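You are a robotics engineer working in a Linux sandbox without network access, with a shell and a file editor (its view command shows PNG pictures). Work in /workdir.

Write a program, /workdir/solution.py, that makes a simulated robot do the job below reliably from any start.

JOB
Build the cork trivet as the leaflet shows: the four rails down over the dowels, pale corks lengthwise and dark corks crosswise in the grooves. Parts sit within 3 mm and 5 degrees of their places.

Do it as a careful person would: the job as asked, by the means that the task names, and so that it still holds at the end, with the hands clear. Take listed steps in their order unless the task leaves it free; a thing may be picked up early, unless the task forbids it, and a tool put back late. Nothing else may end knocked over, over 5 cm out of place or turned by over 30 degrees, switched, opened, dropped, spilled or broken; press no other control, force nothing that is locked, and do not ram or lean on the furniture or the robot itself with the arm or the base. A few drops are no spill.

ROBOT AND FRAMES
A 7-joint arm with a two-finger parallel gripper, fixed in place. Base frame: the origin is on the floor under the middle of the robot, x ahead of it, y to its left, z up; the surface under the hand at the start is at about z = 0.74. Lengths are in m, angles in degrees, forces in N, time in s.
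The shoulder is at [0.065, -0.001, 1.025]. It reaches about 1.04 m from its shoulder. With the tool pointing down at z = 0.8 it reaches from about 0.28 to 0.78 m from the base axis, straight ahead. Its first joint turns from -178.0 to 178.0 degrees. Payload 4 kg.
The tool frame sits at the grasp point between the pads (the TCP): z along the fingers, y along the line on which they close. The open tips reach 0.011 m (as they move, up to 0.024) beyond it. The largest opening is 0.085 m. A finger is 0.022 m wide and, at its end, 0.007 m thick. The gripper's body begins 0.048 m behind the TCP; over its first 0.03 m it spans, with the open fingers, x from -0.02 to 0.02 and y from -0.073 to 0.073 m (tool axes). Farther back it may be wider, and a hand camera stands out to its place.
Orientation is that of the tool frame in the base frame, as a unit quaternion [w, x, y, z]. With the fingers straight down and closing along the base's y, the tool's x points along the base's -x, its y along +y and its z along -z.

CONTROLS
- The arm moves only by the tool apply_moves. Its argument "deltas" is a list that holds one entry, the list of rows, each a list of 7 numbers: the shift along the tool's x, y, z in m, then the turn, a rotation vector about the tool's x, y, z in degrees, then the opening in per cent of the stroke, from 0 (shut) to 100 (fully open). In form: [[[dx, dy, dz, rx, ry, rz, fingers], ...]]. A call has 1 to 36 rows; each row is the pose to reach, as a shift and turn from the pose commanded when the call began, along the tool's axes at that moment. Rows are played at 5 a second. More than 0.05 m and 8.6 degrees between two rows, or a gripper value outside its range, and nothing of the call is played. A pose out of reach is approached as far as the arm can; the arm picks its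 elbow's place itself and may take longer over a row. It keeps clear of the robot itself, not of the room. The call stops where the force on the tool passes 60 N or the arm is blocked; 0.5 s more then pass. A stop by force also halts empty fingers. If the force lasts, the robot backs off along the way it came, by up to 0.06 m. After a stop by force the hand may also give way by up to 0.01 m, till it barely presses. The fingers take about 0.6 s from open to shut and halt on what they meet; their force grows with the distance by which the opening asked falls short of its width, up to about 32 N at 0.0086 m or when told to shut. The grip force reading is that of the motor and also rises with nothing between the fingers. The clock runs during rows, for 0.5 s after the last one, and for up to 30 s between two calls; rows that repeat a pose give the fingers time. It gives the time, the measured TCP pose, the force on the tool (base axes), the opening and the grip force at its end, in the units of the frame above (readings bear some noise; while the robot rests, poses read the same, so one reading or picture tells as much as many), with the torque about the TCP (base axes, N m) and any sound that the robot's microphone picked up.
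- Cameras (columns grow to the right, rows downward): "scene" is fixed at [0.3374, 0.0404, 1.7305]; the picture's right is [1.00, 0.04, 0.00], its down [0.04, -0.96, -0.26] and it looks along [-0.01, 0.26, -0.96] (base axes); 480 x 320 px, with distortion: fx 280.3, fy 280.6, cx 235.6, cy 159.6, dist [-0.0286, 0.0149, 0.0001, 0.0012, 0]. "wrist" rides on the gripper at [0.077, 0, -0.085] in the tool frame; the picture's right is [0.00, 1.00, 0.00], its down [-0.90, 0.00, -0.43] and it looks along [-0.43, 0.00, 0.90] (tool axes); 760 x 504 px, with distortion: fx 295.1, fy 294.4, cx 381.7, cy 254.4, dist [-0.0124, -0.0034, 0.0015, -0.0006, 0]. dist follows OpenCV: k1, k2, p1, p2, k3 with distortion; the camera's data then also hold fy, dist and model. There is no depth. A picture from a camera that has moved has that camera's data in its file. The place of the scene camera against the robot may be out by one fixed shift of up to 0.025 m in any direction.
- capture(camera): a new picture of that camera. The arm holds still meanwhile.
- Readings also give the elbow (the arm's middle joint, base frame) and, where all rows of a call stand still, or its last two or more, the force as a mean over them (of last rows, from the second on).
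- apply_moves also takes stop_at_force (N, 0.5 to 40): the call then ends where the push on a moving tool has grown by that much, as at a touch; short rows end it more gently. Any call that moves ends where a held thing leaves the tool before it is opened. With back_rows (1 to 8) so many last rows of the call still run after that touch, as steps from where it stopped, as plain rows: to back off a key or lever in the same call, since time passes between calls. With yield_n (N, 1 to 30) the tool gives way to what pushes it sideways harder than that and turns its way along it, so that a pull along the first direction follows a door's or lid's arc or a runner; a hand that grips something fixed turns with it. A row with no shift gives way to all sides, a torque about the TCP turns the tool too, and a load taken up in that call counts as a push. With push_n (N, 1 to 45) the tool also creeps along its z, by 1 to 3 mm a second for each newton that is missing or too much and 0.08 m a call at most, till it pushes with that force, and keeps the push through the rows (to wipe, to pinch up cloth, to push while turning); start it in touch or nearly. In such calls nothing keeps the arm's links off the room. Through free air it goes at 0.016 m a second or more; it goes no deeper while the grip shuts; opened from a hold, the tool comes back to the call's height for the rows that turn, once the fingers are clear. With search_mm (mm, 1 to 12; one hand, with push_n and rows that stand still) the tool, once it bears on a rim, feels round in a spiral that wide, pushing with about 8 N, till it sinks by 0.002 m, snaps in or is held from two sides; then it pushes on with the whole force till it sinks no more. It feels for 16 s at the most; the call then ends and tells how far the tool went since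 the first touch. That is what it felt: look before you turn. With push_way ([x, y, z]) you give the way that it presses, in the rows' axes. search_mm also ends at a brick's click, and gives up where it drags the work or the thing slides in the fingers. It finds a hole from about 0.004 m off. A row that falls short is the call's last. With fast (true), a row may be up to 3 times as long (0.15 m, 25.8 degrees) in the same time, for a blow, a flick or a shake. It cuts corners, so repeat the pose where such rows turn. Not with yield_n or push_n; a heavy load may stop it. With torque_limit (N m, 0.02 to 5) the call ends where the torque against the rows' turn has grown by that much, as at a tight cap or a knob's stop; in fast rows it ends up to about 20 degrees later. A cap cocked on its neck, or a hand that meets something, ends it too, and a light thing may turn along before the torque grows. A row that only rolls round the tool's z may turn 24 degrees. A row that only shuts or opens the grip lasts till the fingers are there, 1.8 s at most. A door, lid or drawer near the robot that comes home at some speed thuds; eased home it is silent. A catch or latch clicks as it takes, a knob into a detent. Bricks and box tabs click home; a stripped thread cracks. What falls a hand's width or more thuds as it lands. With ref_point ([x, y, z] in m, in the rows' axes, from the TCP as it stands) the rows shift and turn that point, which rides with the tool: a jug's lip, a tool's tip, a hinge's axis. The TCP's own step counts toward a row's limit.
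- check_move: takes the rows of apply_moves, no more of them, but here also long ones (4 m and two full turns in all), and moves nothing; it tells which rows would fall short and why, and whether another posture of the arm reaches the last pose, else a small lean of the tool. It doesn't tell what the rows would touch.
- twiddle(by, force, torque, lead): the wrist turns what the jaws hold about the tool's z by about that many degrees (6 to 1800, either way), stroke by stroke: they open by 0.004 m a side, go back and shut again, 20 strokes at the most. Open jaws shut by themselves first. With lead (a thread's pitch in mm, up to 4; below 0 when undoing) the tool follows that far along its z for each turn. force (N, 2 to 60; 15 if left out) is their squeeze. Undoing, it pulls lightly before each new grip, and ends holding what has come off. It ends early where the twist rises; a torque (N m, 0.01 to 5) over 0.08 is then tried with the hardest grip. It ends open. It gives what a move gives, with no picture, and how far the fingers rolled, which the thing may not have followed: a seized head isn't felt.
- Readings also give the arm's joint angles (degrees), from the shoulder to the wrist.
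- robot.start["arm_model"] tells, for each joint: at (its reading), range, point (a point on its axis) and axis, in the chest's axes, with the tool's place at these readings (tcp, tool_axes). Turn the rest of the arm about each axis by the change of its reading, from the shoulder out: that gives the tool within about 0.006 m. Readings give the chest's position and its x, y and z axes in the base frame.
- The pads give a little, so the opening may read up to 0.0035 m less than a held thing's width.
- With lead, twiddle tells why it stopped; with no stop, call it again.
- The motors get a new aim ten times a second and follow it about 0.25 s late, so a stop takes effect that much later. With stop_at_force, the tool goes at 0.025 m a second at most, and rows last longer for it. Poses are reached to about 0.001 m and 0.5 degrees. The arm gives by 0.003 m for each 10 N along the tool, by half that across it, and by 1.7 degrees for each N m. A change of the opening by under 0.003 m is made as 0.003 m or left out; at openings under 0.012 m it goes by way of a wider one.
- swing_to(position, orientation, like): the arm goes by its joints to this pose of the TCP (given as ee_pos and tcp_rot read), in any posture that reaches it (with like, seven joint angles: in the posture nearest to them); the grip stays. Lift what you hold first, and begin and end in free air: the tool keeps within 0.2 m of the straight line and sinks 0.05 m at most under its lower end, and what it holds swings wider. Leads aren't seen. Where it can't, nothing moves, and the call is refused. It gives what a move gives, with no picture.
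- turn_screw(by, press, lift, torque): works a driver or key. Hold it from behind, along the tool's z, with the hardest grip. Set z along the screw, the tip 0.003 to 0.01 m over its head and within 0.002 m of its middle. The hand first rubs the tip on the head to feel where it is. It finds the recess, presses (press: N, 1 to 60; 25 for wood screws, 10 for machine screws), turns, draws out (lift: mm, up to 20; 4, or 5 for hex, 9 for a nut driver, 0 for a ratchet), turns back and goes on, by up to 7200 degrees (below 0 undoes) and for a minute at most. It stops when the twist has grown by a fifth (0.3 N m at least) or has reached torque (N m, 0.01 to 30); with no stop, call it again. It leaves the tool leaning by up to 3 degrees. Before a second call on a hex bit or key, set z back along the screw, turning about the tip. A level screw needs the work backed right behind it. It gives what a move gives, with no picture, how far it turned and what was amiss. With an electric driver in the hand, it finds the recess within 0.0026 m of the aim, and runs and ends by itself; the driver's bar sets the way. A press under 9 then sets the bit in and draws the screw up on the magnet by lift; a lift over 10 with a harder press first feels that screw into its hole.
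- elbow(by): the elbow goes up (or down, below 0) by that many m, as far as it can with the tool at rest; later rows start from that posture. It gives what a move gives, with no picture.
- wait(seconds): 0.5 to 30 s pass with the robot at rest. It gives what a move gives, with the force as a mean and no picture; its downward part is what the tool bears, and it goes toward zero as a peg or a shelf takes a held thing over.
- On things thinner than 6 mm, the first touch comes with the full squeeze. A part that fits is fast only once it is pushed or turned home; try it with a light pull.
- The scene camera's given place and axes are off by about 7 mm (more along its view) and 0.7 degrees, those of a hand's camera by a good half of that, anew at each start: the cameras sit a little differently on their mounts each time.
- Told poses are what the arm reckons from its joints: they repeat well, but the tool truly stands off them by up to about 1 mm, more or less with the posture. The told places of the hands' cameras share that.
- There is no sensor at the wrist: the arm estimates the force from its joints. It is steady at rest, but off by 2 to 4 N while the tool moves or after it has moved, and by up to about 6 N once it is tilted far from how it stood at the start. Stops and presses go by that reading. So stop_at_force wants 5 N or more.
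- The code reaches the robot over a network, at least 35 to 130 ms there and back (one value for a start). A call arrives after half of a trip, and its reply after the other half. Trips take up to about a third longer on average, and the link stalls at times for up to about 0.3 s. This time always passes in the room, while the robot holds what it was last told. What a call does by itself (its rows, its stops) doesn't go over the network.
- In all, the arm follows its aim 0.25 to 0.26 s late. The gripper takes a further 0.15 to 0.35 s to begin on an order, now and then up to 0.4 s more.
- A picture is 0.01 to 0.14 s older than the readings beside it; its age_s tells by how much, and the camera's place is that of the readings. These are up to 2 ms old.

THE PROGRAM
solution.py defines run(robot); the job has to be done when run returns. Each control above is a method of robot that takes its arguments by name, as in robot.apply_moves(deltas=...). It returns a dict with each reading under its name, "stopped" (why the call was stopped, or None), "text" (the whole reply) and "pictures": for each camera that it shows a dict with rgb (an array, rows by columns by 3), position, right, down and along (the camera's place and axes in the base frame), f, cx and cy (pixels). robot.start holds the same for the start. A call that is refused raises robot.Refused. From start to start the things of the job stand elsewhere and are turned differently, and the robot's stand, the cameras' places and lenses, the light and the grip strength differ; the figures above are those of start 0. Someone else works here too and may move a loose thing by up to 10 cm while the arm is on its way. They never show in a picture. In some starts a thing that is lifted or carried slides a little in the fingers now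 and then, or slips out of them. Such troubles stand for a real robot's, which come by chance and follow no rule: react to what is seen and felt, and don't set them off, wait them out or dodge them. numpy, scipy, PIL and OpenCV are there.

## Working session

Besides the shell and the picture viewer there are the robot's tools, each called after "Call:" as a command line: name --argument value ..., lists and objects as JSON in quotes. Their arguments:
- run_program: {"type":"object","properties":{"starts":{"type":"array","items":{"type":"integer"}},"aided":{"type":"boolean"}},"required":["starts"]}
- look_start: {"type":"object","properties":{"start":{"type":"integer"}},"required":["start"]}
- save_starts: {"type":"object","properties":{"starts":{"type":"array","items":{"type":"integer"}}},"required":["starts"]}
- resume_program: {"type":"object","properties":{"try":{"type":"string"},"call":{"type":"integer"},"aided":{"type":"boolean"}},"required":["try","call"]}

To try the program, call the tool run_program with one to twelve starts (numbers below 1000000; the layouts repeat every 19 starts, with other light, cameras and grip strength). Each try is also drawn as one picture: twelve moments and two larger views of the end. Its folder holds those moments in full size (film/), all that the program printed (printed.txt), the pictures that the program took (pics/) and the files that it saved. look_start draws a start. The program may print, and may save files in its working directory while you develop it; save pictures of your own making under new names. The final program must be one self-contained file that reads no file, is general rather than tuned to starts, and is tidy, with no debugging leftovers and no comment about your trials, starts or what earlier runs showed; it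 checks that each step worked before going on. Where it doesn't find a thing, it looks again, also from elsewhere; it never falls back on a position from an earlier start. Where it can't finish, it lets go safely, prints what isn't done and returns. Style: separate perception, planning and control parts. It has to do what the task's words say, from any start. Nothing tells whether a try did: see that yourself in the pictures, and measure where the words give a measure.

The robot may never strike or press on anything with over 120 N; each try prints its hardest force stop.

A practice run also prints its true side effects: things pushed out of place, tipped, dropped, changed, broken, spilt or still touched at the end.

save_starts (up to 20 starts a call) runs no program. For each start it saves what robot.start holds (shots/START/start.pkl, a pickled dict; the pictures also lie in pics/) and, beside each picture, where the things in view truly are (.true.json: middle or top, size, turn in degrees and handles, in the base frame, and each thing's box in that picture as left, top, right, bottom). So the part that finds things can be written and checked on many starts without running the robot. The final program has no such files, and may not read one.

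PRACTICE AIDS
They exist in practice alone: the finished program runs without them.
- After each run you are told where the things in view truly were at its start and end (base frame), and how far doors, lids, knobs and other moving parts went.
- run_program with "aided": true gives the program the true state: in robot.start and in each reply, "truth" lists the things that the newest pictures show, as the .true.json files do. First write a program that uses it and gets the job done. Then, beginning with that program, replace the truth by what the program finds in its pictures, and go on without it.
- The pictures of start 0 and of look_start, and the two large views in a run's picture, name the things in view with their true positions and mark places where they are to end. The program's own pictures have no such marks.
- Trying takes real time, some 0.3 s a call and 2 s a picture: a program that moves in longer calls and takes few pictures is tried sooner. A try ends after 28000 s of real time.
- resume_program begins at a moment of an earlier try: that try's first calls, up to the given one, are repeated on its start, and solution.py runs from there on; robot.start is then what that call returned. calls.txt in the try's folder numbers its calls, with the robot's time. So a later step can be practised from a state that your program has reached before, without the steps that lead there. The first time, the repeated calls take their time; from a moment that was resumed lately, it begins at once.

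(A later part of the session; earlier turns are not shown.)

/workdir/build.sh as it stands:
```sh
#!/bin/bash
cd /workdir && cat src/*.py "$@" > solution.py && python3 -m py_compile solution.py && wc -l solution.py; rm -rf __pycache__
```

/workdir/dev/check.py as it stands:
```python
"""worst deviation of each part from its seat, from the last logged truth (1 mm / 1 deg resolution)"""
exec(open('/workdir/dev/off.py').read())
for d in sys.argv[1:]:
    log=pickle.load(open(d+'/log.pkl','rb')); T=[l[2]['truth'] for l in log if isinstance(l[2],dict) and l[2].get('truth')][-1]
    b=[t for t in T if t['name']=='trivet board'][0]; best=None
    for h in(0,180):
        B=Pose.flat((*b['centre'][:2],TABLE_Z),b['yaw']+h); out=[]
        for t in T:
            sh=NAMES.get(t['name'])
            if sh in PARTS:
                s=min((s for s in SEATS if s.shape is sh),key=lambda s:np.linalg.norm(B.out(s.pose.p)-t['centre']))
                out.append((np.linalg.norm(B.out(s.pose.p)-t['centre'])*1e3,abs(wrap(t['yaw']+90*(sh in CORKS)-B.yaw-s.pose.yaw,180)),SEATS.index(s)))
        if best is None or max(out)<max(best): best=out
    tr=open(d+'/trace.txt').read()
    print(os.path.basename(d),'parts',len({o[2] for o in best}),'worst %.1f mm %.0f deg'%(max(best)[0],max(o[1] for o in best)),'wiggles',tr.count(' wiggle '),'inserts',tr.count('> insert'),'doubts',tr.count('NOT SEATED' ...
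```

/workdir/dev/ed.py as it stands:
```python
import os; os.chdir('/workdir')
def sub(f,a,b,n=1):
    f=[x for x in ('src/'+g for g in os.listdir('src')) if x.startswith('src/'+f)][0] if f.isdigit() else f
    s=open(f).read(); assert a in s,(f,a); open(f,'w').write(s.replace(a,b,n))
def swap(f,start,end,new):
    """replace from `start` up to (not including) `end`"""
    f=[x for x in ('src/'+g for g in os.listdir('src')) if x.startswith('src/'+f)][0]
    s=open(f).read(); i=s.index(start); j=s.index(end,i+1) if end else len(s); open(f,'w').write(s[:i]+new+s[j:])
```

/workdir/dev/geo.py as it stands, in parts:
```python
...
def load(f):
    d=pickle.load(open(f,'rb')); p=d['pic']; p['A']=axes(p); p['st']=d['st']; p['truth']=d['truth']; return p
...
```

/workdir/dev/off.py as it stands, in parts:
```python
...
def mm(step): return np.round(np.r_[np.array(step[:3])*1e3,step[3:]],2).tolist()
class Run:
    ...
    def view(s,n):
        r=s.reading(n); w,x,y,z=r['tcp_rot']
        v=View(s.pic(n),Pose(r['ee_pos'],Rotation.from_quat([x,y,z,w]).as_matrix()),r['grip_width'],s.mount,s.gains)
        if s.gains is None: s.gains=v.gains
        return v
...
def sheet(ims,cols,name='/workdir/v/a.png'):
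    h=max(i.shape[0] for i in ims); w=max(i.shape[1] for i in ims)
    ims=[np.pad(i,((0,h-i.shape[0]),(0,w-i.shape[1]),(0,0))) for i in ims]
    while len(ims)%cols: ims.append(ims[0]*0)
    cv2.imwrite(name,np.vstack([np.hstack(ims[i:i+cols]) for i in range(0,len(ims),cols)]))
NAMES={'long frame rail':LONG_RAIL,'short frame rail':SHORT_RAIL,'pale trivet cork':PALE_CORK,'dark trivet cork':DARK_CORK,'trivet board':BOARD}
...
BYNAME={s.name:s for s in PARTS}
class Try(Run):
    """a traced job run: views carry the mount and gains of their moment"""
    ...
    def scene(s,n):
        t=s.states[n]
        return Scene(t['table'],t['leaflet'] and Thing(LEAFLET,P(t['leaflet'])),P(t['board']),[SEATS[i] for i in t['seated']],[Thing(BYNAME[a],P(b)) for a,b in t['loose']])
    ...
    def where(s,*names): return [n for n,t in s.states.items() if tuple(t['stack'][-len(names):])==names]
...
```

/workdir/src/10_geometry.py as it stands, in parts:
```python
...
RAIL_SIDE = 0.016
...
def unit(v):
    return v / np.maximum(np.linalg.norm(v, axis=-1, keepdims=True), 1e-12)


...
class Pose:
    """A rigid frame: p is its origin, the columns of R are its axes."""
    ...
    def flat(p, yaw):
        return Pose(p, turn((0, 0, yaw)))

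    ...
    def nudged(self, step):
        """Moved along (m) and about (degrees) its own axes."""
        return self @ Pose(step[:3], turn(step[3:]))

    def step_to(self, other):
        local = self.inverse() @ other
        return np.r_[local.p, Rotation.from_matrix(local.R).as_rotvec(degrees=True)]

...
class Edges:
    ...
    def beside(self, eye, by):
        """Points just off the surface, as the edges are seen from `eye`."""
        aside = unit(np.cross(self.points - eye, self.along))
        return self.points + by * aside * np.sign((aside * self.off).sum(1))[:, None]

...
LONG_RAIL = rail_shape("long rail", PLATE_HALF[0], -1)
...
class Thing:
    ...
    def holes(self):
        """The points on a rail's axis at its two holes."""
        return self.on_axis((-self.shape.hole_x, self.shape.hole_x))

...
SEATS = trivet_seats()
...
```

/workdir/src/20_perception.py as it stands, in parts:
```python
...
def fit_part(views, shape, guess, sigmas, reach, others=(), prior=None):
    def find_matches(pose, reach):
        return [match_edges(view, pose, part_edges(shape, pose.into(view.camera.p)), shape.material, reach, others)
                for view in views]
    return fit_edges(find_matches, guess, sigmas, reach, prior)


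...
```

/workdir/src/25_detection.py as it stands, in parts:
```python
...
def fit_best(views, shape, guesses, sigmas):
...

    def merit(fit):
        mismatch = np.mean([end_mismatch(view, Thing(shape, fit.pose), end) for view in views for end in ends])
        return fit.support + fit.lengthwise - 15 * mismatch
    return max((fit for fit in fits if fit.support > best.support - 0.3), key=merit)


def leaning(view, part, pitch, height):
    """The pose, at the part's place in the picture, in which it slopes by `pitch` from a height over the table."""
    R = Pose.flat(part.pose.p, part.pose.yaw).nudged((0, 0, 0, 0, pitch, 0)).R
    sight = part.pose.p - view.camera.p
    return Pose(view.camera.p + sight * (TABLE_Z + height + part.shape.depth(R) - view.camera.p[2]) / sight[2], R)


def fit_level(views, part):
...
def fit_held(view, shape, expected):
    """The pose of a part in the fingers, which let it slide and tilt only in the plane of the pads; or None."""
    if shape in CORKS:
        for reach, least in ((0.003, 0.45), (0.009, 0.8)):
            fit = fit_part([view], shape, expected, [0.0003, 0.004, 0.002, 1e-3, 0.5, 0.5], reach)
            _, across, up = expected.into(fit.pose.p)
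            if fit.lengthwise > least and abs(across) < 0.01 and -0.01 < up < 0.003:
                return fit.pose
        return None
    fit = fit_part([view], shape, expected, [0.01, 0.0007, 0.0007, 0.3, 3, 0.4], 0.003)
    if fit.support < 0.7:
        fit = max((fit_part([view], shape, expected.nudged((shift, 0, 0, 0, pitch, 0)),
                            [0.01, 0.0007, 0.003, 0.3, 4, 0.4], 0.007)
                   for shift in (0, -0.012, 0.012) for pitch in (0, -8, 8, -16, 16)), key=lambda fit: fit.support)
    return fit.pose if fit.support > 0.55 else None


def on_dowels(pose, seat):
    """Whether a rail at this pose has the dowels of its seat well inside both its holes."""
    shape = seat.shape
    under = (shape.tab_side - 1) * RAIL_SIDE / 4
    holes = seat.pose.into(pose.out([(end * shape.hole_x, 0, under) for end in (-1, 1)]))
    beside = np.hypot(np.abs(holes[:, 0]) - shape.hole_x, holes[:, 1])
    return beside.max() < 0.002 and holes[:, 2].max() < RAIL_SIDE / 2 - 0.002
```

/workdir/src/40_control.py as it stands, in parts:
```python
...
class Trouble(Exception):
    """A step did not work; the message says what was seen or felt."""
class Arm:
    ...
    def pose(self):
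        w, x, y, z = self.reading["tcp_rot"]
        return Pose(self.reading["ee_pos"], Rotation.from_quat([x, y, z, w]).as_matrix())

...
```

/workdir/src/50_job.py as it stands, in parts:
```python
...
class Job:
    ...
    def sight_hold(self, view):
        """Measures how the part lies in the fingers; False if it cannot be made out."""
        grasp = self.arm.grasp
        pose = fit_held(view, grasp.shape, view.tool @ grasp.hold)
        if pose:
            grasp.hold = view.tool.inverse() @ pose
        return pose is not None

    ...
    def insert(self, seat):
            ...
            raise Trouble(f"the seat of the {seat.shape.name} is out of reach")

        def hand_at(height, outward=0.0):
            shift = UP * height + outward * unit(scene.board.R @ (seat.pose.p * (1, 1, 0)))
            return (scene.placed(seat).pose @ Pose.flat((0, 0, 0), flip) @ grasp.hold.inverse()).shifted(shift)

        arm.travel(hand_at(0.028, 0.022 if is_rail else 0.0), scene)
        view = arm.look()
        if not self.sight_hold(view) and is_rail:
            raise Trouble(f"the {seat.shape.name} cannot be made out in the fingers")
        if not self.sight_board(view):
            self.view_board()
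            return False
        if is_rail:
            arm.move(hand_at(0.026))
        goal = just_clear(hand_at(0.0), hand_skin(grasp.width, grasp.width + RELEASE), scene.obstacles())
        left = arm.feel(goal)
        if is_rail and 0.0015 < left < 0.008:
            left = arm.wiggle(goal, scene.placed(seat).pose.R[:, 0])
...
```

```bash
cd /workdir && cat > dev/t25.py <<'E'
exec(open('/workdir/dev/off.py').read())
# cases: views with a held rail, expected pose = the one used by the job, truth from the log
import copyreg
cases=[]
for d in sorted(glob.glob('/workdir/runs/0[23]*')):
    if '025_' in d: continue
    R=Try(d); name=os.path.basename(d)
    for n in R.where('insert'):
        h=R.states[n]['held']
        if not h or 'rail' not in h[0] or n not in R.files: continue
        held=R.held(n)
        T=[t for t in R.log[n][2].get('truth',[]) if NAMES.get(t['name']) is held.shape and np.linalg.norm(np.array(t['centre'])-held.pose.p)<.03]
        cases.append((name,n,T[0] if T else None))
pickle.dump(cases,open('/workdir/v/held.pkl','wb')); print(len(cases),sum(c[2] is not None for c in cases))
E
python dev/t25.py; cat > dev/t26.py <<'E'
exec(open('/workdir/dev/off.py').read())
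cases=pickle.load(open('/workdir/v/held.pkl','rb')); Rs={}; A=[]
for name,n,t in cases:
    R=Rs.setdefault(name,None) or Try(name); Rs[name]=R
    v=R.view(n); held=R.held(n); p=fit_held(v,held.shape,held.pose)
    f=fit_part([v],held.shape,held.pose,[0.01,0.0007,0.0007,0.3,3,0.4],0.003)
    if p is None: print(name,n,'NONE'); continue
    s=mm(held.pose.step_to(p)); tilt=math.degrees(math.asin(p.R[2,0]))
    e=(p.p-t['centre'])*1e3 if t else np.zeros(3)*np.nan
    A.append((*e,abs(tilt)-(t['tilt'] if t else np.nan)))
    if f.support<.7 or abs(s[4])>1.5 or abs(s[2])>1.5 or abs(s[0])>1.5 or abs(e[2])>2.5 or abs(A[-1][3])>1.6: print(name,n,held.shape.name[:5],'first %.2f/%.2f'%(f.lengthwise,f.crosswise),'step',s[0],s[2],s[4],'| err',e.round(1),'tilt %.1f true'%tilt,t and t['tilt'])
A=np.array(A); print(np.nanpercentile(A,[2,50,98],axis=0))
E
python dev/t26.py
```

```text
241 183
020_start11 49 long  first 0.90/0.93 step -0.32 -0.16 -0.73 | err [-1.2  0.4 -1.6] tilt 0.8 true 3
020_start11 160 short first 1.00/1.00 step -0.22 -1.65 0.05 | err [nan nan nan] tilt 0.2 true None
020_start11 165 short first 1.00/0.96 step -0.55 -0.54 3.14 | err [nan nan nan] tilt -3.1 true None
020_start11 175 short first 0.97/0.95 step -0.26 -0.93 3.12 | err [nan nan nan] tilt -3.1 true None
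020_start7 53 long  first 0.85/0.86 step -0.08 -0.34 -0.38 | err [-0.1  0.2 -1.2] tilt 0.2 true 2
020_start7 85 long  first 0.76/1.00 step 0.18 0.38 2.29 | err [-1.4  0.7 -1.3] tilt -2.4 true 1
020_start7 102 short first 1.00/1.00 step -1.51 -0.03 0.11 | err [-0.5  0.3 -0.8] tilt -0.0 true 0
020_start7 146 short first 0.91/0.90 step 0.28 -0.19 -1.74 | err [nan nan nan] tilt 2.1 true None
021_start27 76 long  first 0.88/0.93 step -0.02 0.32 0.65 | err [-0.3 -0.5 -1.3] tilt -0.6 true 3
021_start27 81 long  first 0.92/0.93 step 0.36 0.11 -0.12 | err [-0.2 -0.2 -1.7] tilt 0.3 true 2
021_start29 50 long  first 0.93/1.00 step -0.08 -0.54 -0.8 | err [-0.7 -0.3 -1.6] tilt 0.4 true 3
021_start29 71 long  first 0.89/0.93 step 0.21 -0.08 -0.48 | err [-0.1 -0.2 -1.3] tilt 0.3 true 2
021_start29 74 long  first 0.75/0.93 step -0.04 0.3 -0.25 | err [-0.6 -0.5 -1.1] tilt 0.1 true 2
021_start33 68 long  first 0.80/0.79 step 1.21 0.69 3.88 | err [ 1.2  0.3 -0.3] tilt -3.5 true 1
021_start9 104 short first 0.78/0.93 step -0.29 -0.47 -1.7 | err [ 0.8 -1.6 -1.1] tilt 2.3 true 3
023_start23 153 long  first 0.79/0.79 step 0.26 0.12 2.14 | err [-2.1 -1.7 -1.9] tilt -1.9 true 0
024_start26 272 short first 1.00/0.88 step 0.15 0.07 -0.25 | err [ 0.1 -0.2 -0.8] tilt 0.1 true 2
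024_start26 276 short first 0.90/1.00 step 0.19 0.1 0.06 | err [-0.5  0.1 -0.7] tilt -0.3 true 2
024_start32 113 long  first 0.97/1.00 step -0.26 -0.52 0.4 | err [ 0.4 -0.3 -1.4] tilt -0.1 true 2
024_start32 116 long  first 0.89/0.93 step 0.02 -0.09 0.06 | err [ 0.1 -0.2 -1.4] tilt -0.1 true 2
024_start32 190 short first 0.92/0.86 step 0.43 0.18 -1.54 | err [ 0.1 -0.2 -2. ] tilt 1.2 true 1
024_start32 253 short first 0.70/0.61 step 0.29 -0.22 3.66 | err [-0.1 -0.4 -1.5] tilt -3.4 true 3
024_start35 172 short first 0.84/1.00 step -0.23 0.01 -2.07 | err [nan nan nan] tilt 1.7 true None
024_start36 105 long  first 0.79/0.43 step 0.14 -1.5 0.39 | err [ 1.  -0.6 -2.8] tilt -0.5 true 2
024_start36 108 long  first 0.80/0.86 step 0.08 0.11 0.04 | err [ 0.5 -0.4 -1.8] tilt 0.0 true 2
024_start36 125 long  first 0.74/0.79 step -2.83 -0.59 -0.03 | err [0.9 0.2 0.8] tilt 0.0 true 179
024_start36 128 long  first 0.68/0.57 step -0.49 -2.36 -3.4 | err [ 0.9 -0.2 -2.4] tilt 3.4 true 179
024_start36 192 short first 0.82/0.79 step -0.07 0.39 3.31 | err [nan nan nan] tilt -3.4 true None
024_start36 199 short first 0.75/0.82 step 0.2 0.28 2.39 | err [nan nan nan] tilt -2.1 true None
024_start36 266 short first 0.45/0.65 step -0.97 1.62 6.55 | err [nan nan nan] tilt -5.8 true None
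024_start36 279 short first 0.94/1.00 step -0.53 0.36 2.11 | err [nan nan nan] tilt -1.4 true None
024_start36 323 short first 0.76/0.75 step 0.11 0.7 -2.96 | err [-0.2  0.  -1. ] tilt 3.3 true 3
024_start36 337 short first 0.86/0.93 step 0.21 0.98 -2.53 | err [-0.   0.6 -1.4] tilt 2.5 true 2
024_start36 383 short first 0.89/0.79 step 1.0 0.75 -3.55 | err [ 0.1 -0.8 -1. ] tilt 3.2 true 4
024_start36 392 short first 0.69/0.32 step 0.14 1.14 -6.41 | err [ 0.1  0.5 -2. ] tilt 6.6 true 7
024_start36 434 short first 0.75/0.89 step -0.72 -0.35 -1.46 | err [0.3 0.6 0.6] tilt 1.6 true 0
024_start36 438 short first 0.77/0.89 step 0.37 -0.17 -3.96 | err [ 0.3  0.3 -0.6] tilt 4.0 true 3
024_start36 445 short first 0.84/0.93 step 0.53 0.95 -1.78 | err [-0.2  0.3 -1. ] tilt 1.9 true 1
024_start36 452 short first 0.57/0.59 step -0.83 -1.86 -1.98 | err [-0.9  1.  -3.7] tilt 1.8 true 3
024_start36 519 short first 0.95/1.00 step 0.08 0.39 1.75 | err [ 0.2  0.  -1.5] tilt -1.4 true 1
024_start36 523 short first 0.85/0.82 step -0.42 0.55 2.55 | err [ 0.6  0.5 -1. ] tilt -3.0 true 3
024_start36 530 short first 0.85/0.96 step -0.09 0.79 1.8 | err [-0.2 -0.1 -0.7] tilt -1.8 true 1
026_start36 138 short first 0.80/0.79 step 0.39 1.05 -3.67 | err [-0.2  0.3 -0.9] tilt 3.9 true 4
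030_start103 76 long  first 0.97/0.93 step -1.02 -0.03 0.62 | err [-0.8  1.2 -0.5] tilt -0.6 true 3
030_start103 79 long  first 0.80/0.79 step 0.08 0.05 0.07 | err [-0.1  1.2 -1.2] tilt 0.1 true 2
030_start122 98 long  first 0.68/0.64 step 0.57 7.96 4.99 | err [-0.3  1.1  8.9] tilt -5.1 true 1
030_start122 101 long  first 0.82/1.00 step 0.37 -0.29 -0.04 | err [-0.9  0.6  8.3] tilt -0.1 true 6
030_start122 107 long  first 0.75/1.00 step -0.23 -0.27 0.64 | err [-0.2  0.7  7.7] tilt -0.4 true 5
030_start122 111 long  first 0.78/1.00 step 0.2 -0.26 0.03 | err [-0.8  0.3  7.3] tilt 0.2 true 5
030_start122 166 short first 0.73/1.00 step -0.43 0.42 -0.76 | err [ 0.7 -0.2 -0.4] tilt 0.4 true 4
030_start122 169 short first 0.71/1.00 step -0.31 0.82 -0.51 | err [ 0.7  0.2 -0.1] tilt 0.3 true 4
030_start143 48 long  first 0.96/1.00 step -0.36 -0.37 -0.2 | err [-0.  -0.3 -1.2] tilt 0.4 true 3
030_start143 51 long  first 0.83/0.86 step 0.72 -0.01 1.86 | err [ 1.   0.5 -1.3] tilt -2.0 true 2
030_start143 69 long  first 1.00/1.00 step 0.29 -0.03 0.02 | err [ 0.4 -0.  -0.4] tilt 0.1 true 2
030_start143 72 long  first 0.86/0.71 step 0.73 0.48 3.05 | err [0.4 0.8 0.5] tilt -2.9 true 2
030_start143 93 short first 1.00/1.00 step -0.29 -0.07 1.86 | err [ 0.3 -0.7 -0.3] tilt -1.8 true 2
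030_start143 97 short first 0.90/0.93 step -0.39 -0.18 4.08 | err [ 0.7 -0.2 -1.1] tilt -3.2 true 5
[[-1.592 -1.641 -2.207 -4.659]
 [ 0.085  0.091 -0.939  0.065]
 [ 1.178  1.287  3.899  1.474]]
```

```bash
cd /workdir && cat > dev/t27.py <<'E'
exec(open('/workdir/dev/off.py').read())
import re
rows=[]
for d in sorted(glob.glob('/workdir/runs/0[23]*')):
    if '025_' in d or '024_start36' in d: continue
    R=Try(d); name=os.path.basename(d)
    tr=open(d+'/trace.txt').read()
    for n in R.where('insert'):
        h=R.states[n]['held']
        if not h or 'rail' not in h[0] or R.log[n+1][0]!='apply_moves' or 'stop_at_force' not in R.log[n+2][1]: continue
        r=R.log[n+1][2]; sh=BYNAME[h[0]]; tool=R.view(n).tool
        left=re.search(r'^ *%d +feel left (\S+)'%(n+2),tr,re.M)
        T=[t for t in r.get('truth',[]) if NAMES.get(t['name']) is sh and np.linalg.norm(np.array(t['centre'])-r['ee_pos'])<.045]
        B=[t for t in r.get('truth',[]) if t['name']=='trivet board']
        if not left: continue
        e=[np.nan]*4
        if T and B:
            b=Pose.flat((*B[0]['centre'][:2],.74),R.scene(n).board.yaw); t=T[0]
            seat=min((b@s.pose for s in SEATS if s.shape is sh),key=lambda p:np.linalg.norm(p.p-t['centre']))
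            dd=(np.array(t['centre'])-seat.p)*1e3; fw=unit(tool.R[:,0]*(1,1,0)); outw=unit((seat.p-b.p)*(1,1,0))
            e=[dd@fw,dd@outw,dd[2],np.diff(t['foot_top_z'])[0]*1e3-16]
        rows.append((name,n,h[0][:5],float(left.group(1))*1e3,*e))
for k in('long ','short'):
    A=np.array([r[3:] for r in rows if r[2]==k]); print(k,len(A),'ok',(A[:,0]<1.5).sum(),'mean along,out,z,extra',np.nanmean(A[:,1:],0),'sd',np.nanstd(A[:,1:],0))
for r in rows:
    if r[3]>1.5: print(r[:3],np.round(r[3:],1))
E
python dev/t27.py
```

```text
long  47 ok 42 mean along,out,z,extra [ 0.087  0.239 26.447  1.83 ] sd [0.654 1.42  1.933 3.509]
short 61 ok 33 mean along,out,z,extra [ 0.251  0.137 27.     0.97 ] sd [0.647 0.544 0.921 0.717]
('020_start11', 125, 'short') [ 5.1 -0.2  0.8 26.   3. ]
('020_start11', 160, 'short') [2.6 nan nan nan nan]
('020_start11', 165, 'short') [5.2 nan nan nan nan]
('020_start11', 170, 'short') [3.2 nan nan nan nan]
('020_start18', 86, 'short') [4.8 nan nan nan nan]
('020_start18', 91, 'short') [3.7 nan nan nan nan]
('020_start18', 96, 'short') [3.5 nan nan nan nan]
('020_start7', 143, 'short') [1.9 nan nan nan nan]
('021_start27', 49, 'long ') [12.1  0.2 -1.3 26.   2. ]
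('021_start27', 76, 'long ') [10.7 -0.3  0.2 28.   3. ]
('021_start29', 109, 'short') [2.7 nan nan nan nan]
('021_start31', 86, 'short') [4.2 nan nan nan nan]
('021_start34', 103, 'short') [ 3.6 -0.7  0.1 26.   1. ]
('021_start34', 108, 'short') [ 3.5  0.6  0.6 26.   1. ]
('021_start9', 101, 'short') [ 1.9  0.1 -0.1 27.   2. ]
('021_start9', 107, 'short') [ 4.  -0.4 -0.1 29.   1. ]
('021_start9', 112, 'short') [ 2.5 -0.4 -0.1 28.   0. ]
('021_start9', 117, 'short') [ 4.   0.6 -1.1 28.   0. ]
('023_start23', 284, 'short') [ 5.4 -0.5 -0.6 27.   2. ]
('024_start26', 210, 'short') [ 8. nan nan nan nan]
('024_start26', 272, 'short') [ 3.3 -0.3  0.7 26.   1. ]
('024_start32', 186, 'short') [2.3 nan nan nan nan]
('024_start32', 249, 'short') [ 2.6  0.2 -0.2 28.   0. ]
('024_start35', 168, 'short') [2.9 nan nan nan nan]
('024_start35', 232, 'short') [ 7.4 -0.2 -0.7 26.   1. ]
('026_start36', 134, 'short') [ 3.9  0.1  0.8 27.   1. ]
('030_start103', 49, 'long ') [12.  -0.8 -0.5 26.   0. ]
('030_start103', 96, 'short') [ 2.8 -0.1 -0.6 27.   1. ]
('030_start122', 101, 'long ') [ 5.9  0.1  6.5 18.  19. ]
('030_start122', 111, 'long ') [ 6.1  0.   6.4 19.  17. ]
('030_start143', 88, 'short') [ 9.7  0.5  0.6 27.   0. ]
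('030_start143', 93, 'short') [ 4.6  0.6  0.6 26.   1. ]
```

```bash
cd /workdir && cat > /tmp/e.py <<'E'
exec(open('/workdir/dev/ed.py').read())
sub('25','''    fit = fit_part([view], shape, expected, [0.01, 0.0007, 0.0007, 0.3, 3, 0.4], 0.003)
    if fit.support < 0.7:
        fit = max((fit_part([view], shape, expected.nudged((shift, 0, 0, 0, pitch, 0)),
                            [0.01, 0.0007, 0.003, 0.3, 4, 0.4], 0.007)
                   for shift in (0, -0.012, 0.012) for pitch in (0, -8, 8, -16, 16)), key=lambda fit: fit.support)
    return fit.pose if fit.support > 0.55 else None
''','''
    def merit(fit):
        _, _, up, _, pitch, _ = expected.step_to(fit.pose)
        return fit.support - 0.01 * abs(pitch) - 60 * max(0.0, up - 0.001)

    fits = [fit_part([view], shape, expected, [0.01, 0.0007, 0.0007, 0.3, 3, 0.4], 0.003)]
    if fits[0].support < 0.7:
        fits += [fit_part([view], shape, expected.nudged((shift, 0, 0, 0, pitch, 0)),
                          [0.01, 0.0007, 0.003, 0.3, 4, 0.4], 0.007)
                 for shift in (0, -0.012, 0.012) for pitch in (0, -8, 8, -16, 16)]
    fit = max(fits, key=merit)
    return fit.pose if fit.support > 0.55 else None
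''')
sub('25','''    """Whether a rail at this pose has the dowels of its seat well inside both its holes."""''','''    """Whether a rail that went down has the dowels in both its holes; a short one may have tilted off one instead."""''')
sub('25','''    return beside.max() < 0.002 and holes[:, 2].max() < RAIL_SIDE / 2 - 0.002''','''    return beside.max() < 0.002 and (shape is LONG_RAIL or holes[:, 2].max() < RAIL_SIDE / 2 - 0.002)''')
sub('50','''        if not self.sight_hold(view) and is_rail:
            raise Trouble(f"the {seat.shape.name} cannot be made out in the fingers")
''','''        square = self.sight_hold(view) and abs(grasp.hold.R[2, 0]) < math.sin(math.radians(4))
        if is_rail and not square:
            raise Trouble(f"the {seat.shape.name} is not seen square in the fingers")
''')
E
python /tmp/e.py; python dev/t26.py | grep -E "122|NONE|36 (128|266|392|452)|^ ?\["; ./build.sh dev/hooks.py
```

```text
024_start36 128 long  first 0.68/0.57 step -0.49 -2.36 -3.4 | err [ 0.9 -0.2 -2.4] tilt 3.4 true 179
024_start36 266 short first 0.45/0.65 step -0.97 1.62 6.55 | err [nan nan nan] tilt -5.8 true None
024_start36 392 short first 0.69/0.32 step 0.14 1.14 -6.41 | err [ 0.1  0.5 -2. ] tilt 6.6 true 7
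024_start36 452 short first 0.57/0.59 step -0.83 -1.86 -1.98 | err [-0.9  1.  -3.7] tilt 1.8 true 3
030_start122 98 long  first 0.68/0.64 step -0.82 -0.23 -3.7 | err [-0.7 -0.5  0.7] tilt 3.6 true 1
030_start122 101 long  first 0.82/1.00 step 0.37 -0.29 -0.04 | err [-0.9  0.6  8.3] tilt -0.1 true 6
030_start122 107 long  first 0.75/1.00 step -0.23 -0.27 0.64 | err [-0.2  0.7  7.7] tilt -0.4 true 5
030_start122 111 long  first 0.78/1.00 step 0.2 -0.26 0.03 | err [-0.8  0.3  7.3] tilt 0.2 true 5
030_start122 166 short first 0.73/1.00 step -0.43 0.42 -0.76 | err [ 0.7 -0.2 -0.4] tilt 0.4 true 4
030_start122 169 short first 0.71/1.00 step -0.31 0.82 -0.51 | err [ 0.7  0.2 -0.1] tilt 0.3 true 4
[[-1.592 -1.641 -2.207 -4.659]
 [ 0.085  0.087 -0.939  0.065]
 [ 1.178  1.287  1.625  1.474]]
1828 solution.py
```

Call:
run_program --starts '[132,142,102,151,158,133]' --aided true

```text
start 132: the program ran to its end; ended at 555 s after 323 calls; force stops 0; side effects: none; picture: runs/031_start132/film.png
truly, at the start (base frame, m): trivet board middle [0.445, 0.441, 0.752], turned -45.0 degrees; pale trivet cork middle [0.091, 0.578, 0.756], turned 54.0 degrees; pale trivet cork middle [0.122, 0.626, 0.756], turned 57.0 degrees; pale trivet cork middle [0.153, 0.674, 0.756], turned 60.0 degrees; pale trivet cork middle [0.162, 0.532, 0.756], turned 54.0 degrees; pale trivet cork middle [0.193, 0.579, 0.756], turned 57.0 degrees; pale trivet cork middle [0.224, 0.627, 0.756], turned 60.0 degrees; dark trivet cork middle [0.677, 0.269, 0.756], turned 135.0 degrees; dark trivet cork middle [0.719, 0.231, 0.756], turned 138.0 degrees; dark trivet cork middle [0.762, 0.193, 0.756], turned 141.0 degrees; dark trivet cork middle [0.734, 0.333, 0.756], turned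 135.0 degrees; dark trivet cork middle [0.776, 0.294, 0.756], turned 138.0 degrees; dark trivet cork middle [0.819, 0.256, 0.756], turned 141.0 degrees; long frame rail middle [0.328, 0.366, 0.748], turned 148.0 degrees; long frame rail middle [0.578, 0.147, 0.748], turned 164.0 degrees; short frame rail middle [0.377, 0.56, 0.748], turned 48.0 degrees
truly, at the end (base frame, m): trivet board middle [0.446, 0.442, 0.752], turned -45.0 degrees; pale trivet cork middle [0.378, 0.45, 0.76], turned 45.0 degrees; pale trivet cork middle [0.398, 0.47, 0.76], turned 45.0 degrees; pale trivet cork middle [0.456, 0.451, 0.76], turned 45.0 degrees; pale trivet cork middle [0.476, 0.47, 0.76], turned 45.0 degrees; pale trivet cork middle [0.476, 0.392, 0.76], turned 45.0 degrees; pale trivet cork middle [0.456, 0.373, 0.76], turned 45.0 degrees; dark trivet cork middle [0.415, 0.51, 0.76], turned -45.0 degrees; dark trivet cork middle [0.417, 0.433, 0.76], turned -45.0 degrees; dark trivet cork middle [0.494, 0.432, 0.76], turned 135.0 degrees; dark trivet cork middle [0.436, 0.491, 0.76], turned -45.0 degrees; dark trivet cork middle [0.436, 0.412, 0.76], turned -45.0 degrees; dark trivet cork middle [0.515, 0.412, 0.76], turned 135.0 degrees; long frame rail middle [0.493, 0.488, 0.756], turned -45.0 degrees; long frame rail middle [0.399, 0.395, 0.756], turned -45.0 degrees; short frame rail middle [0.513, 0.376, 0.756], turned 45.0 degrees
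The trivet is built.

start 142: the program ran to its end; ended at 553 s after 336 calls; force stops 0; side effects: none; picture: runs/031_start142/film.png
truly, at the start (base frame, m): trivet board middle [0.423, 0.019, 0.752], turned 95.0 degrees; pale trivet cork middle [0.406, 0.372, 0.756], turned 7.0 degrees; pale trivet cork middle [0.462, 0.382, 0.756], turned 10.0 degrees; pale trivet cork middle [0.518, 0.392, 0.756], turned 13.0 degrees; pale trivet cork middle [0.421, 0.288, 0.756], turned 7.0 degrees; pale trivet cork middle [0.477, 0.299, 0.756], turned 10.0 degrees; pale trivet cork middle [0.533, 0.309, 0.756], turned 13.0 degrees; dark trivet cork middle [0.419, -0.198, 0.756], turned 79.0 degrees; dark trivet cork middle [0.411, -0.255, 0.756], turned 82.0 degrees; dark trivet cork middle [0.403, -0.311, 0.756], turned 85.0 degrees; dark trivet cork middle [0.503, -0.21, 0.756], turned 79.0 degrees; dark trivet cork middle [0.495, -0.267, 0.756], turned 82.0 degrees; dark trivet cork middle [0.487, -0.323, 0.756], turned 85.0 degrees; long frame rail middle [0.285, 0.029, 0.748], turned -105.0 degrees; long frame rail middle [0.315, 0.294, 0.748], turned -97.0 degrees; short frame rail middle [0.589, 0.132, 0.748], turned -65.0 degrees
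truly, at the end (base frame, m): trivet board middle [0.423, 0.019, 0.752], turned 95.0 degrees; pale trivet cork middle [0.409, 0.018, 0.76], turned 5.0 degrees; pale trivet cork middle [0.433, 0.075, 0.76], turned 4.0 degrees; pale trivet cork middle [0.46, 0.077, 0.76], turned 5.0 degrees; pale trivet cork middle [0.469, -0.033, 0.76], turned 5.0 degrees; pale trivet cork middle [0.442, -0.035, 0.76], turned 5.0 degrees; pale trivet cork middle [0.382, 0.016, 0.76], turned 5.0 degrees; dark trivet cork middle [0.39, 0.086, 0.76], turned -85.0 degrees; dark trivet cork middle [0.45, 0.036, 0.76], turned -85.0 degrees; dark trivet cork middle [0.399, -0.025, 0.76], turned 95.0 degrees; dark trivet cork middle [0.393, 0.059, 0.76], turned -85.0 degrees; dark trivet cork middle [0.452, 0.008, 0.76], turned -85.0 degrees; dark trivet cork middle [0.402, -0.052, 0.76], turned 95.0 degrees; long frame rail middle [0.358, 0.014, 0.756], turned -85.0 degrees; long frame rail middle [0.489, 0.024, 0.756], turned 95.0 degrees; short frame rail middle [0.431, -0.074, 0.756], turned 5.0 degrees
The trivet is built.

start 102: the program ran to its end; ended at 616 s after 342 calls; force stops 0; side effects: none; picture: runs/031_start102/film.png
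truly, at the start (base frame, m): trivet board middle [0.458, 0.046, 0.752], turned 3.0 degrees; pale trivet cork middle [0.316, 0.391, 0.756], turned -25.0 degrees; pale trivet cork middle [0.368, 0.369, 0.756], turned -22.0 degrees; pale trivet cork middle [0.421, 0.348, 0.756], turned -19.0 degrees; pale trivet cork middle [0.283, 0.312, 0.756], turned -25.0 degrees; pale trivet cork middle [0.336, 0.291, 0.756], turned -22.0 degrees; pale trivet cork middle [0.389, 0.269, 0.756], turned -19.0 degrees; dark trivet cork middle [0.287, -0.273, 0.756], turned 88.0 degrees; dark trivet cork middle [0.287, -0.33, 0.756], turned 91.0 degrees; dark trivet cork middle [0.288, -0.387, 0.756], turned 94.0 degrees; dark trivet cork middle [0.372, -0.272, 0.756], turned 88.0 degrees; dark trivet cork middle [0.372, -0.329, 0.756], turned 91.0 degrees; dark trivet cork middle [0.373, -0.386, 0.756], turned 94.0 degrees; long frame rail middle [0.27, -0.021, 0.748], turned -88.0 degrees; long frame rail middle [0.316, -0.056, 0.748], turned -85.0 degrees; short frame rail middle [0.453, 0.169, 0.748], turned -5.0 degrees
truly, at the end (base frame, m): trivet board middle [0.46, 0.047, 0.752], turned 4.0 degrees; pale trivet cork middle [0.458, 0.088, 0.76], turned 94.0 degrees; pale trivet cork middle [0.405, 0.03, 0.76], turned 93.0 degrees; pale trivet cork middle [0.408, 0.002, 0.76], turned -86.0 degrees; pale trivet cork middle [0.46, 0.061, 0.76], turned 94.0 degrees; pale trivet cork middle [0.517, 0.036, 0.76], turned 94.0 degrees; pale trivet cork middle [0.518, 0.009, 0.76], turned -87.0 degrees; dark trivet cork middle [0.5, 0.077, 0.76], turned -177.0 degrees; dark trivet cork middle [0.389, 0.071, 0.76], turned -176.0 degrees; dark trivet cork middle [0.448, 0.019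, 0.76], turned -176.0 degrees; dark trivet cork middle [0.527, 0.079, 0.76], turned -177.0 degrees; dark trivet cork middle [0.417, 0.073, 0.76], turned -177.0 degrees; dark trivet cork middle [0.475, 0.021, 0.76], turned -176.0 degrees; long frame rail middle [0.464, -0.019, 0.756], turned 4.0 degrees; long frame rail middle [0.456, 0.113, 0.756], turned 3.0 degrees; short frame rail middle [0.554, 0.052, 0.756], turned 93.0 degrees
The trivet is built.

start 151: the program ran to its end; ended at 685 s after 369 calls; force stops 0; side effects: none; picture: runs/031_start151/film.png
truly, at the start (base frame, m): trivet board middle [0.445, 0.441, 0.752], turned -45.0 degrees; pale trivet cork middle [0.091, 0.578, 0.756], turned 54.0 degrees; pale trivet cork middle [0.122, 0.626, 0.756], turned 57.0 degrees; pale trivet cork middle [0.153, 0.674, 0.756], turned 60.0 degrees; pale trivet cork middle [0.162, 0.532, 0.756], turned 54.0 degrees; pale trivet cork middle [0.193, 0.579, 0.756], turned 57.0 degrees; pale trivet cork middle [0.224, 0.627, 0.756], turned 60.0 degrees; dark trivet cork middle [0.677, 0.269, 0.756], turned 135.0 degrees; dark trivet cork middle [0.719, 0.231, 0.756], turned 138.0 degrees; dark trivet cork middle [0.762, 0.193, 0.756], turned 141.0 degrees; dark trivet cork middle [0.734, 0.333, 0.756], turned 135.0 degrees; dark trivet cork middle [0.776, 0.294, 0.756], turned 138.0 degrees; dark trivet cork middle [0.819, 0.256, 0.756], turned 141.0 degrees; long frame rail middle [0.328, 0.366, 0.748], turned 148.0 degrees; long frame rail middle [0.578, 0.147, 0.748], turned 164.0 degrees; short frame rail middle [0.377, 0.56, 0.748], turned 48.0 degrees
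truly, at the end (base frame, m): trivet board middle [0.446, 0.44, 0.752], turned -45.0 degrees; pale trivet cork middle [0.397, 0.47, 0.76], turned 45.0 degrees; pale trivet cork middle [0.377, 0.451, 0.76], turned 45.0 degrees; pale trivet cork middle [0.455, 0.45, 0.76], turned 45.0 degrees; pale trivet cork middle [0.475, 0.47, 0.76], turned 45.0 degrees; pale trivet cork middle [0.475, 0.392, 0.76], turned 45.0 degrees; pale trivet cork middle [0.456, 0.372, 0.76], turned 45.0 degrees; dark trivet cork middle [0.416, 0.51, 0.76], turned -45.0 degrees; dark trivet cork middle [0.416, 0.431, 0.76], turned -45.0 degrees; dark trivet cork middle [0.515, 0.411, 0.76], turned 135.0 degrees; dark trivet cork middle [0.436, 0.49, 0.76], turned -46.0 degrees; dark trivet cork middle [0.436, 0.411, 0.76], turned -45.0 degrees; dark trivet cork middle [0.494, 0.43, 0.76], turned 135.0 degrees; long frame rail middle [0.493, 0.487, 0.756], turned -45.0 degrees; long frame rail middle [0.399, 0.394, 0.756], turned -45.0 degrees; short frame rail middle [0.512, 0.374, 0.756], turned 45.0 degrees
Trouble: no dark cork is in sight.
The trivet is built.

start 158: the program ran to its end; ended at 618 s after 345 calls; force stops 0; side effects: none; picture: runs/031_start158/film.png
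truly, at the start (base frame, m): trivet board middle [0.486, 0.044, 0.752], turned -98.0 degrees; pale trivet cork middle [0.475, 0.44, 0.756], turned -10.0 degrees; pale trivet cork middle [0.532, 0.433, 0.756], turned -7.0 degrees; pale trivet cork middle [0.589, 0.426, 0.756], turned -4.0 degrees; pale trivet cork middle [0.465, 0.356, 0.756], turned -10.0 degrees; pale trivet cork middle [0.522, 0.349, 0.756], turned -7.0 degrees; pale trivet cork middle [0.578, 0.342, 0.756], turned -4.0 degrees; dark trivet cork middle [0.437, -0.223, 0.756], turned 92.0 degrees; dark trivet cork middle [0.442, -0.28, 0.756], turned 95.0 degrees; dark trivet cork middle [0.446, -0.337, 0.756], turned 98.0 degrees; dark trivet cork middle [0.522, -0.216, 0.756], turned 92.0 degrees; dark trivet cork middle [0.526, -0.273, 0.756], turned 95.0 degrees; dark trivet cork middle [0.531, -0.33, 0.756], turned 98.0 degrees; long frame rail middle [0.301, -0.009, 0.748], turned 89.0 degrees; long frame rail middle [0.34, 0.072, 0.748], turned -92.0 degrees; short frame rail middle [0.457, 0.219, 0.748], turned -21.0 degrees
truly, at the end (base frame, m): trivet board middle [0.485, 0.044, 0.752], turned -99.0 degrees; pale trivet cork middle [0.526, 0.038, 0.76], turned -9.0 degrees; pale trivet cork middle [0.453, 0.105, 0.76], turned -9.0 degrees; pale trivet cork middle [0.48, 0.101, 0.76], turned -9.0 degrees; pale trivet cork middle [0.463, -0.009, 0.76], turned -9.0 degrees; pale trivet cork middle [0.436, -0.005, 0.76], turned -9.0 degrees; pale trivet cork middle [0.499, 0.043, 0.76], turned -9.0 degrees; dark trivet cork middle [0.52, 0.081, 0.76], turned -99.0 degrees; dark trivet cork middle [0.457, 0.034, 0.76], turned -99.0 degrees; dark trivet cork middle [0.503, -0.029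, 0.76], turned -99.0 degrees; dark trivet cork middle [0.524, 0.109, 0.76], turned -99.0 degrees; dark trivet cork middle [0.461, 0.061, 0.76], turned 81.0 degrees; dark trivet cork middle [0.507, -0.002, 0.76], turned -99.0 degrees; long frame rail middle [0.42, 0.053, 0.756], turned -98.0 degrees; long frame rail middle [0.55, 0.034, 0.756], turned -99.0 degrees; short frame rail middle [0.471, -0.049, 0.756], turned -9.0 degrees
Trouble: the long rail slipped out of the fingers.
The trivet is built.

start 133: the program ran to its end; ended at 667 s after 384 calls; force stops 0; side effects: none; picture: runs/031_start133/film.png
truly, at the start (base frame, m): trivet board middle [0.347, 0.417, 0.752], turned -45.0 degrees; pale trivet cork middle [-0.012, 0.553, 0.756], turned 60.0 degrees; pale trivet cork middle [0.014, 0.604, 0.756], turned 63.0 degrees; pale trivet cork middle [0.04, 0.655, 0.756], turned 66.0 degrees; pale trivet cork middle [0.064, 0.514, 0.756], turned 60.0 degrees; pale trivet cork middle [0.09, 0.565, 0.756], turned 63.0 degrees; pale trivet cork middle [0.115, 0.616, 0.756], turned 66.0 degrees; dark trivet cork middle [0.42, 0.136, 0.756], turned 148.0 degrees; dark trivet cork middle [0.469, 0.109, 0.756], turned 151.0 degrees; dark trivet cork middle [0.519, 0.081, 0.756], turned 154.0 degrees; dark trivet cork middle [0.461, 0.211, 0.756], turned 148.0 degrees; dark trivet cork middle [0.511, 0.183, 0.756], turned 151.0 degrees; dark trivet cork middle [0.56, 0.155, 0.756], turned 154.0 degrees; long frame rail middle [0.231, 0.279, 0.748], turned -33.0 degrees; long frame rail middle [0.256, 0.355, 0.748], turned -42.0 degrees; short frame rail middle [0.307, 0.585, 0.748], turned 62.0 degrees
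truly, at the end (base frame, m): trivet board middle [0.344, 0.415, 0.752], turned -45.0 degrees; pale trivet cork middle [0.295, 0.445, 0.76], turned 45.0 degrees; pale trivet cork middle [0.353, 0.426, 0.76], turned 46.0 degrees; pale trivet cork middle [0.275, 0.425, 0.76], turned 45.0 degrees; pale trivet cork middle [0.354, 0.347, 0.76], turned 46.0 degrees; pale trivet cork middle [0.374, 0.367, 0.76], turned 45.0 degrees; pale trivet cork middle [0.373, 0.444, 0.76], turned 45.0 degrees; dark trivet cork middle [0.315, 0.406, 0.76], turned -45.0 degrees; dark trivet cork middle [0.335, 0.387, 0.76], turned -44.0 degrees; dark trivet cork middle [0.394, 0.406, 0.76], turned -44.0 degrees; dark trivet cork middle [0.314, 0.484, 0.76], turned -45.0 degrees; dark trivet cork middle [0.335, 0.465, 0.76], turned -45.0 degrees; dark trivet cork middle [0.414, 0.387, 0.76], turned -45.0 degrees; long frame rail middle [0.298, 0.368, 0.756], turned -44.0 degrees; long frame rail middle [0.39, 0.462, 0.756], turned -45.0 degrees; short frame rail middle [0.278, 0.481, 0.756], turned -135.0 degrees
Trouble: the short rail is not seen square in the fingers.
Trouble: the short rail slipped out of the fingers.
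The trivet is built.
```

```bash
cd /workdir; python dev/check.py runs/031*; for s in 151 158 133; do echo == $s; grep -nE "!!" runs/031_start$s/trace.txt | cut -c1-150; done; grep -A17 -m1 find_parts runs/031_start151/trace.txt | cut -c1-110
```

```text
031_start102 parts 15 worst 1.7 mm 1 deg wiggles 2 inserts 17 doubts 0 side 0
031_start132 parts 15 worst 1.9 mm 0 deg wiggles 0 inserts 16 doubts 0 side 1
031_start133 parts 15 worst 2.0 mm 1 deg wiggles 2 inserts 18 doubts 0 side 1
031_start142 parts 15 worst 1.6 mm 1 deg wiggles 0 inserts 16 doubts 0 side 0
031_start151 parts 15 worst 1.6 mm 1 deg wiggles 1 inserts 16 doubts 0 side 4
031_start158 parts 15 worst 1.7 mm 1 deg wiggles 1 inserts 16 doubts 0 side 3
== 151
773: 336   !! fetch no dark cork is in sight
== 158
185:  80     !! feel the long rail slipped out of the fingers
186:  80    !! insert the long rail slipped out of the fingers
187:  80   !! assemble the long rail slipped out of the fingers
== 133
224:  89    !! insert the short rail is not seen square in the fingers
225:  89   !! assemble the short rail is not seen square in the fingers
296: 118    !! pick the short rail slipped out of the fingers
297: 118   !! fetch the short rail slipped out of the fingers
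  36   find_parts 
          pale cork [0.1922, 0.5796, 0.754] 147 up[0.0, 0.0, 1.0]
          pale cork [0.161, 0.5318, 0.754] 144 up[0.0, 0.0, 1.0]
          pale cork [0.1213, 0.6258, 0.7539] 147 up[0.0, 0.0, 1.0]
          pale cork [0.2231, 0.6277, 0.7537] 150 up[0.0, -0.0, 1.0]
          pale cork [0.1524, 0.6735, 0.7543] 150 up[0.0, 0.0, 1.0]
          pale cork [0.0902, 0.5779, 0.7544] 144 up[0.0, 0.0, 1.0]
          short rail [0.3764, 0.5612, 0.7507] 48 up[0.01, -0.42, -0.91]
          dark cork [0.7188, 0.2306, 0.7524] 48 up[-0.0, 0.0, 1.0]
          dark cork [0.6763, 0.2688, 0.7526] 45 up[-0.0, -0.0, 1.0]
          long rail [0.323, 0.3688, 0.748] 148 up[-0.0, 0.0, 1.0]
          dark cork [0.8181, 0.2553, 0.7527] 51 up[-0.0, 0.0, 1.0]
          dark cork [0.7756, 0.2936, 0.7528] 48 up[-0.0, 0.0, 1.0]
          dark cork [0.7333, 0.3319, 0.7524] 45 up[-0.0, -0.0, 1.0]
          long rail [0.5783, 0.1461, 0.7478] 164 up[0.0, 0.0, -1.0]
          short rail [0.5061, 0.3205, 0.7477] 47 up[-0.0, -0.0, 1.0]
          short rail [0.7846, 0.2242, 0.7649] 46 up[-0.13, -0.21, -0.97] (11.20s)
  36   > plan_of
```

```bash
cd /workdir && grep -E "calibrate |fit_level|fit_propped|fit_board|fit_held" runs/031_start151/trace.txt | cut -c1-150 | sed -E 's/ +/ /g' | head -60; cat > dev/t20.py <<'E'
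exec(open('/workdir/dev/off.py').read())
R=Try('031_start151')
ims=[]
for n in R.where('sweep')[1:3]+R.where('sight_part')[:1]+R.where('insert')[:1]+R.where('view_board')[-1:]+R.where('sight_part')[-2:-1]:
    v=R.view(n); print(n); ims.append(np.ascontiguousarray(v.picture['rgb'][:,:,::-1]))
sheet(ims,2)
E
python dev/t20.py
```

```text
 21 calibrate ([-0.01, -0.33, 5.87, -0.2, 0.08, 0.01], [0.4451, 0.4434, 0.74], -45.49, np.float64(0.08642566836929715)) (0.03s)
 24 calibrate ([-1.2, 2.05, 6.26, -0.06, -0.08, 0.02], [0.4457, 0.4409, 0.74], -45.52, np.float64(0.11738080030108156)) (0.05s)
 27 calibrate ([-1.87, 1.38, 5.71, -0.06, 0.06, -0.49], [0.4448, 0.4408, 0.7402], -44.97, np.float64(0.18771199256898957)) (0.07s)
 30 calibrate ([-2.08, 1.53, 5.73, -0.05, 0.13, -0.53], [0.4449, 0.4407, 0.7402], -44.91, np.float64(0.2836285922471622)) (0.09s)
 33 calibrate ([-1.67, 1.22, 6.3, -0.1, 0.02, -0.47], [0.4449, 0.4407, 0.7397], -45.01, np.float64(0.3136444425580992)) (0.12s)
 36 calibrate ([-1.55, 0.75, 6.52, -0.19, -0.0, -0.45], [0.445, 0.4407, 0.7394], -45.03, np.float64(0.3376519405348496)) (0.15s)
 38 fit_board 0.99/0.97 [-0.29, 0.03, 0.0, -0.05, -0.02, 0.01] (0.04s)
 43 fit_level 0.95/0.18 long rail [0.3228, 0.3685, 0.7489] 147 up[0.0, 0.0, 1.0] (0.11s)
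 45 fit_level 0.83/0.13 long rail [0.3231, 0.3684, 0.7465] 147 up[0.0, 0.0, 1.0] (0.22s)
 45 fit_propped 0.91/0.97 long rail [0.3272, 0.3654, 0.7459] 147 up[0.0, 0.05, 1.0] (2.33s)
 49 fit_held ('long rail', [-0.09, 0.44, 0.46, -0.13, -0.07, 0.03]) (0.02s)
 53 fit_held ('long rail', [-0.91, -0.04, -0.12, -0.1, 0.7, -0.04]) (0.02s)
 53 fit_board 0.99/1.00 [0.09, 0.3, -0.89, -0.19, -0.07, -0.04] (0.03s)
 56 fit_held ('long rail', [-0.69, -0.06, -0.18, -0.07, -0.72, 0.04]) (0.02s)
 56 fit_board 0.89/1.00 [-0.06, -0.21, -1.03, -0.13, -0.13, 0.11] (0.03s)
 63 fit_board 0.97/0.89 [0.39, -0.3, -0.48, -0.06, 0.0, -0.01] (0.04s)
 65 fit_level 0.99/0.95 long rail [0.578, 0.1471, 0.7472] 164 up[-0.0, -0.0, 1.0] (0.10s)
 67 fit_level 0.86/0.96 long rail [0.5779, 0.147, 0.7469] 164 up[-0.0, 0.0, 1.0] (0.21s)
 67 fit_propped 0.88/0.97 long rail [0.5778, 0.1465, 0.7464] 164 up[0.0, 0.07, 1.0] (2.30s)
 71 fit_held ('long rail', [0.13, 0.61, 0.35, -0.14, -0.07, 0.02]) (0.02s)
 74 fit_held ('long rail', [-1.04, 0.12, -0.24, -0.13, -1.12, 0.02]) (0.02s)
 74 fit_board 0.98/1.00 [-0.44, 0.18, -0.99, -0.11, -0.04, 0.02] (0.03s)
 77 fit_held ('long rail', [0.35, 0.0, 0.45, -0.07, 0.32, -0.07]) (0.02s)
 77 fit_board 1.00/0.98 [0.34, -0.02, -0.93, -0.13, -0.03, 0.04] (0.03s)
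 84 fit_board 0.71/0.88 [0.4, -0.32, -0.57, -0.03, 0.0, 0.01] (0.04s)
 86 fit_level 0.73/1.00 short rail [0.3768, 0.5594, 0.7475] 48 up[-0.0, 0.0, 1.0] (0.10s)
 88 fit_level 0.66/0.90 short rail [0.3765, 0.5597, 0.746] 48 up[-0.0, 0.0, 1.0] (0.20s)
 88 fit_propped 0.80/0.72 short rail [0.3753, 0.5607, 0.747] 48 up[0.0, 0.23, 0.97] (2.21s)
 92 fit_held ('short rail', [-0.46, 0.01, 0.57, -0.01, 0.21, -0.11]) (0.02s)
 95 fit_held ('short rail', [-0.58, 0.22, 0.59, -0.02, 0.62, -0.04]) (0.02s)
 95 fit_board 0.91/0.90 [0.26, -0.0, -0.56, -0.06, -0.02, -0.0] (0.04s)
 99 fit_held ('short rail', [0.0, 0.25, 0.24, -0.01, -0.21, -0.03]) (0.02s)
 99 fit_board 0.96/0.83 [0.57, 0.24, -0.58, -0.04, -0.06, -0.06] (0.03s)
 106 fit_board 0.96/0.96 [-0.42, -0.14, -0.73, -0.0, 0.01, -0.02] (0.04s)
 108 fit_level 1.00/1.00 short rail [0.5067, 0.3209, 0.7466] 47 up[0.0, 0.0, 1.0] (0.09s)
 118 fit_level 1.00/1.00 short rail [0.5397, 0.2994, 0.7471] 46 up[0.0, 0.0, 1.0] (0.11s)
 122 fit_held ('short rail', [0.29, -0.41, -0.56, 0.01, 0.21, -0.32]) (0.02s)
 125 fit_held ('short rail', [0.01, 0.26, -0.41, -0.0, 0.15, 0.01]) (0.02s)
 125 fit_board 0.93/0.99 [-0.37, -0.01, -0.31, 0.0, 0.03, -0.04] (0.04s)
 128 fit_held ('short rail', [0.22, -0.02, 0.48, -0.0, 0.24, 0.03]) (0.02s)
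 128 fit_board 0.89/1.00 [0.12, 0.09, 0.05, 0.02, 0.03, -0.02] (0.03s)
 135 fit_board 0.92/0.99 [0.23, -0.02, -0.97, 0.02, -0.04, -0.05] (0.04s)
 137 fit_level 1.00/0.92 pale cork [0.1931, 0.5792, 0.7559] 147 up[0.0, 0.0, 1.0] (0.02s)
 143 fit_held ('pale cork', [-0.02, -0.14, -1.48, -0.0, 0.01, -0.02]) (0.02s)
 143 fit_board 0.97/0.89 [0.13, 0.08, -0.61, 0.06, -0.07, 0.08] (0.04s)
 151 fit_board 0.92/1.00 [-0.16, 0.0, -1.15, -0.01, -0.03, -0.08] (0.06s)
 153 fit_level 1.00/0.96 pale cork [0.224, 0.6274, 0.7556] 150 up[0.0, 0.0, 1.0] (0.02s)
 159 fit_held ('pale cork', [0.09, 0.25, -1.21, -0.0, -0.1, 0.1]) (0.02s)
 159 fit_board 0.90/0.99 [0.12, -0.23, -0.96, 0.07, -0.12, 0.05] (0.05s)
 167 fit_board 0.95/0.99 [-0.09, 0.17, -1.08, -0.0, -0.03, -0.06] (0.06s)
 169 fit_level 1.00/0.92 pale cork [0.1621, 0.5318, 0.7562] 144 up[-0.0, -0.0, 1.0] (0.02s)
 175 fit_held ('pale cork', [0.03, -0.03, -1.5, -0.0, 0.06, -0.12]) (0.02s)
 175 fit_board 1.00/0.87 [-0.06, -0.26, -1.03, 0.03, -0.05, 0.02] (0.05s)
 183 fit_board 0.98/0.99 [-0.16, 0.39, -0.87, 0.01, -0.04, -0.0] (0.07s)
 185 fit_level 1.00/0.96 pale cork [0.1532, 0.6738, 0.7559] 150 up[0.0, 0.0, 1.0] (0.02s)
 191 fit_held ('pale cork', [-0.0, 1.14, -0.22, -0.0, 0.05, -0.03]) (0.02s)
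 191 fit_board 0.87/0.96 [-0.02, -0.57, -0.79, 0.04, -0.04, 0.06] (0.06s)
 199 fit_board 0.90/0.99 [0.25, 0.39, -0.97, 0.02, -0.04, -0.04] (0.08s)
 201 fit_level 1.00/1.00 pale cork [0.0906, 0.5781, 0.7556] 144 up[0.0, 0.0, 1.0] (0.02s)
 207 fit_held ('pale cork', [-0.0, 0.74, -1.09, -0.0, 0.03, -0.05]) (0.02s)
6
8
43
53
369
322
```

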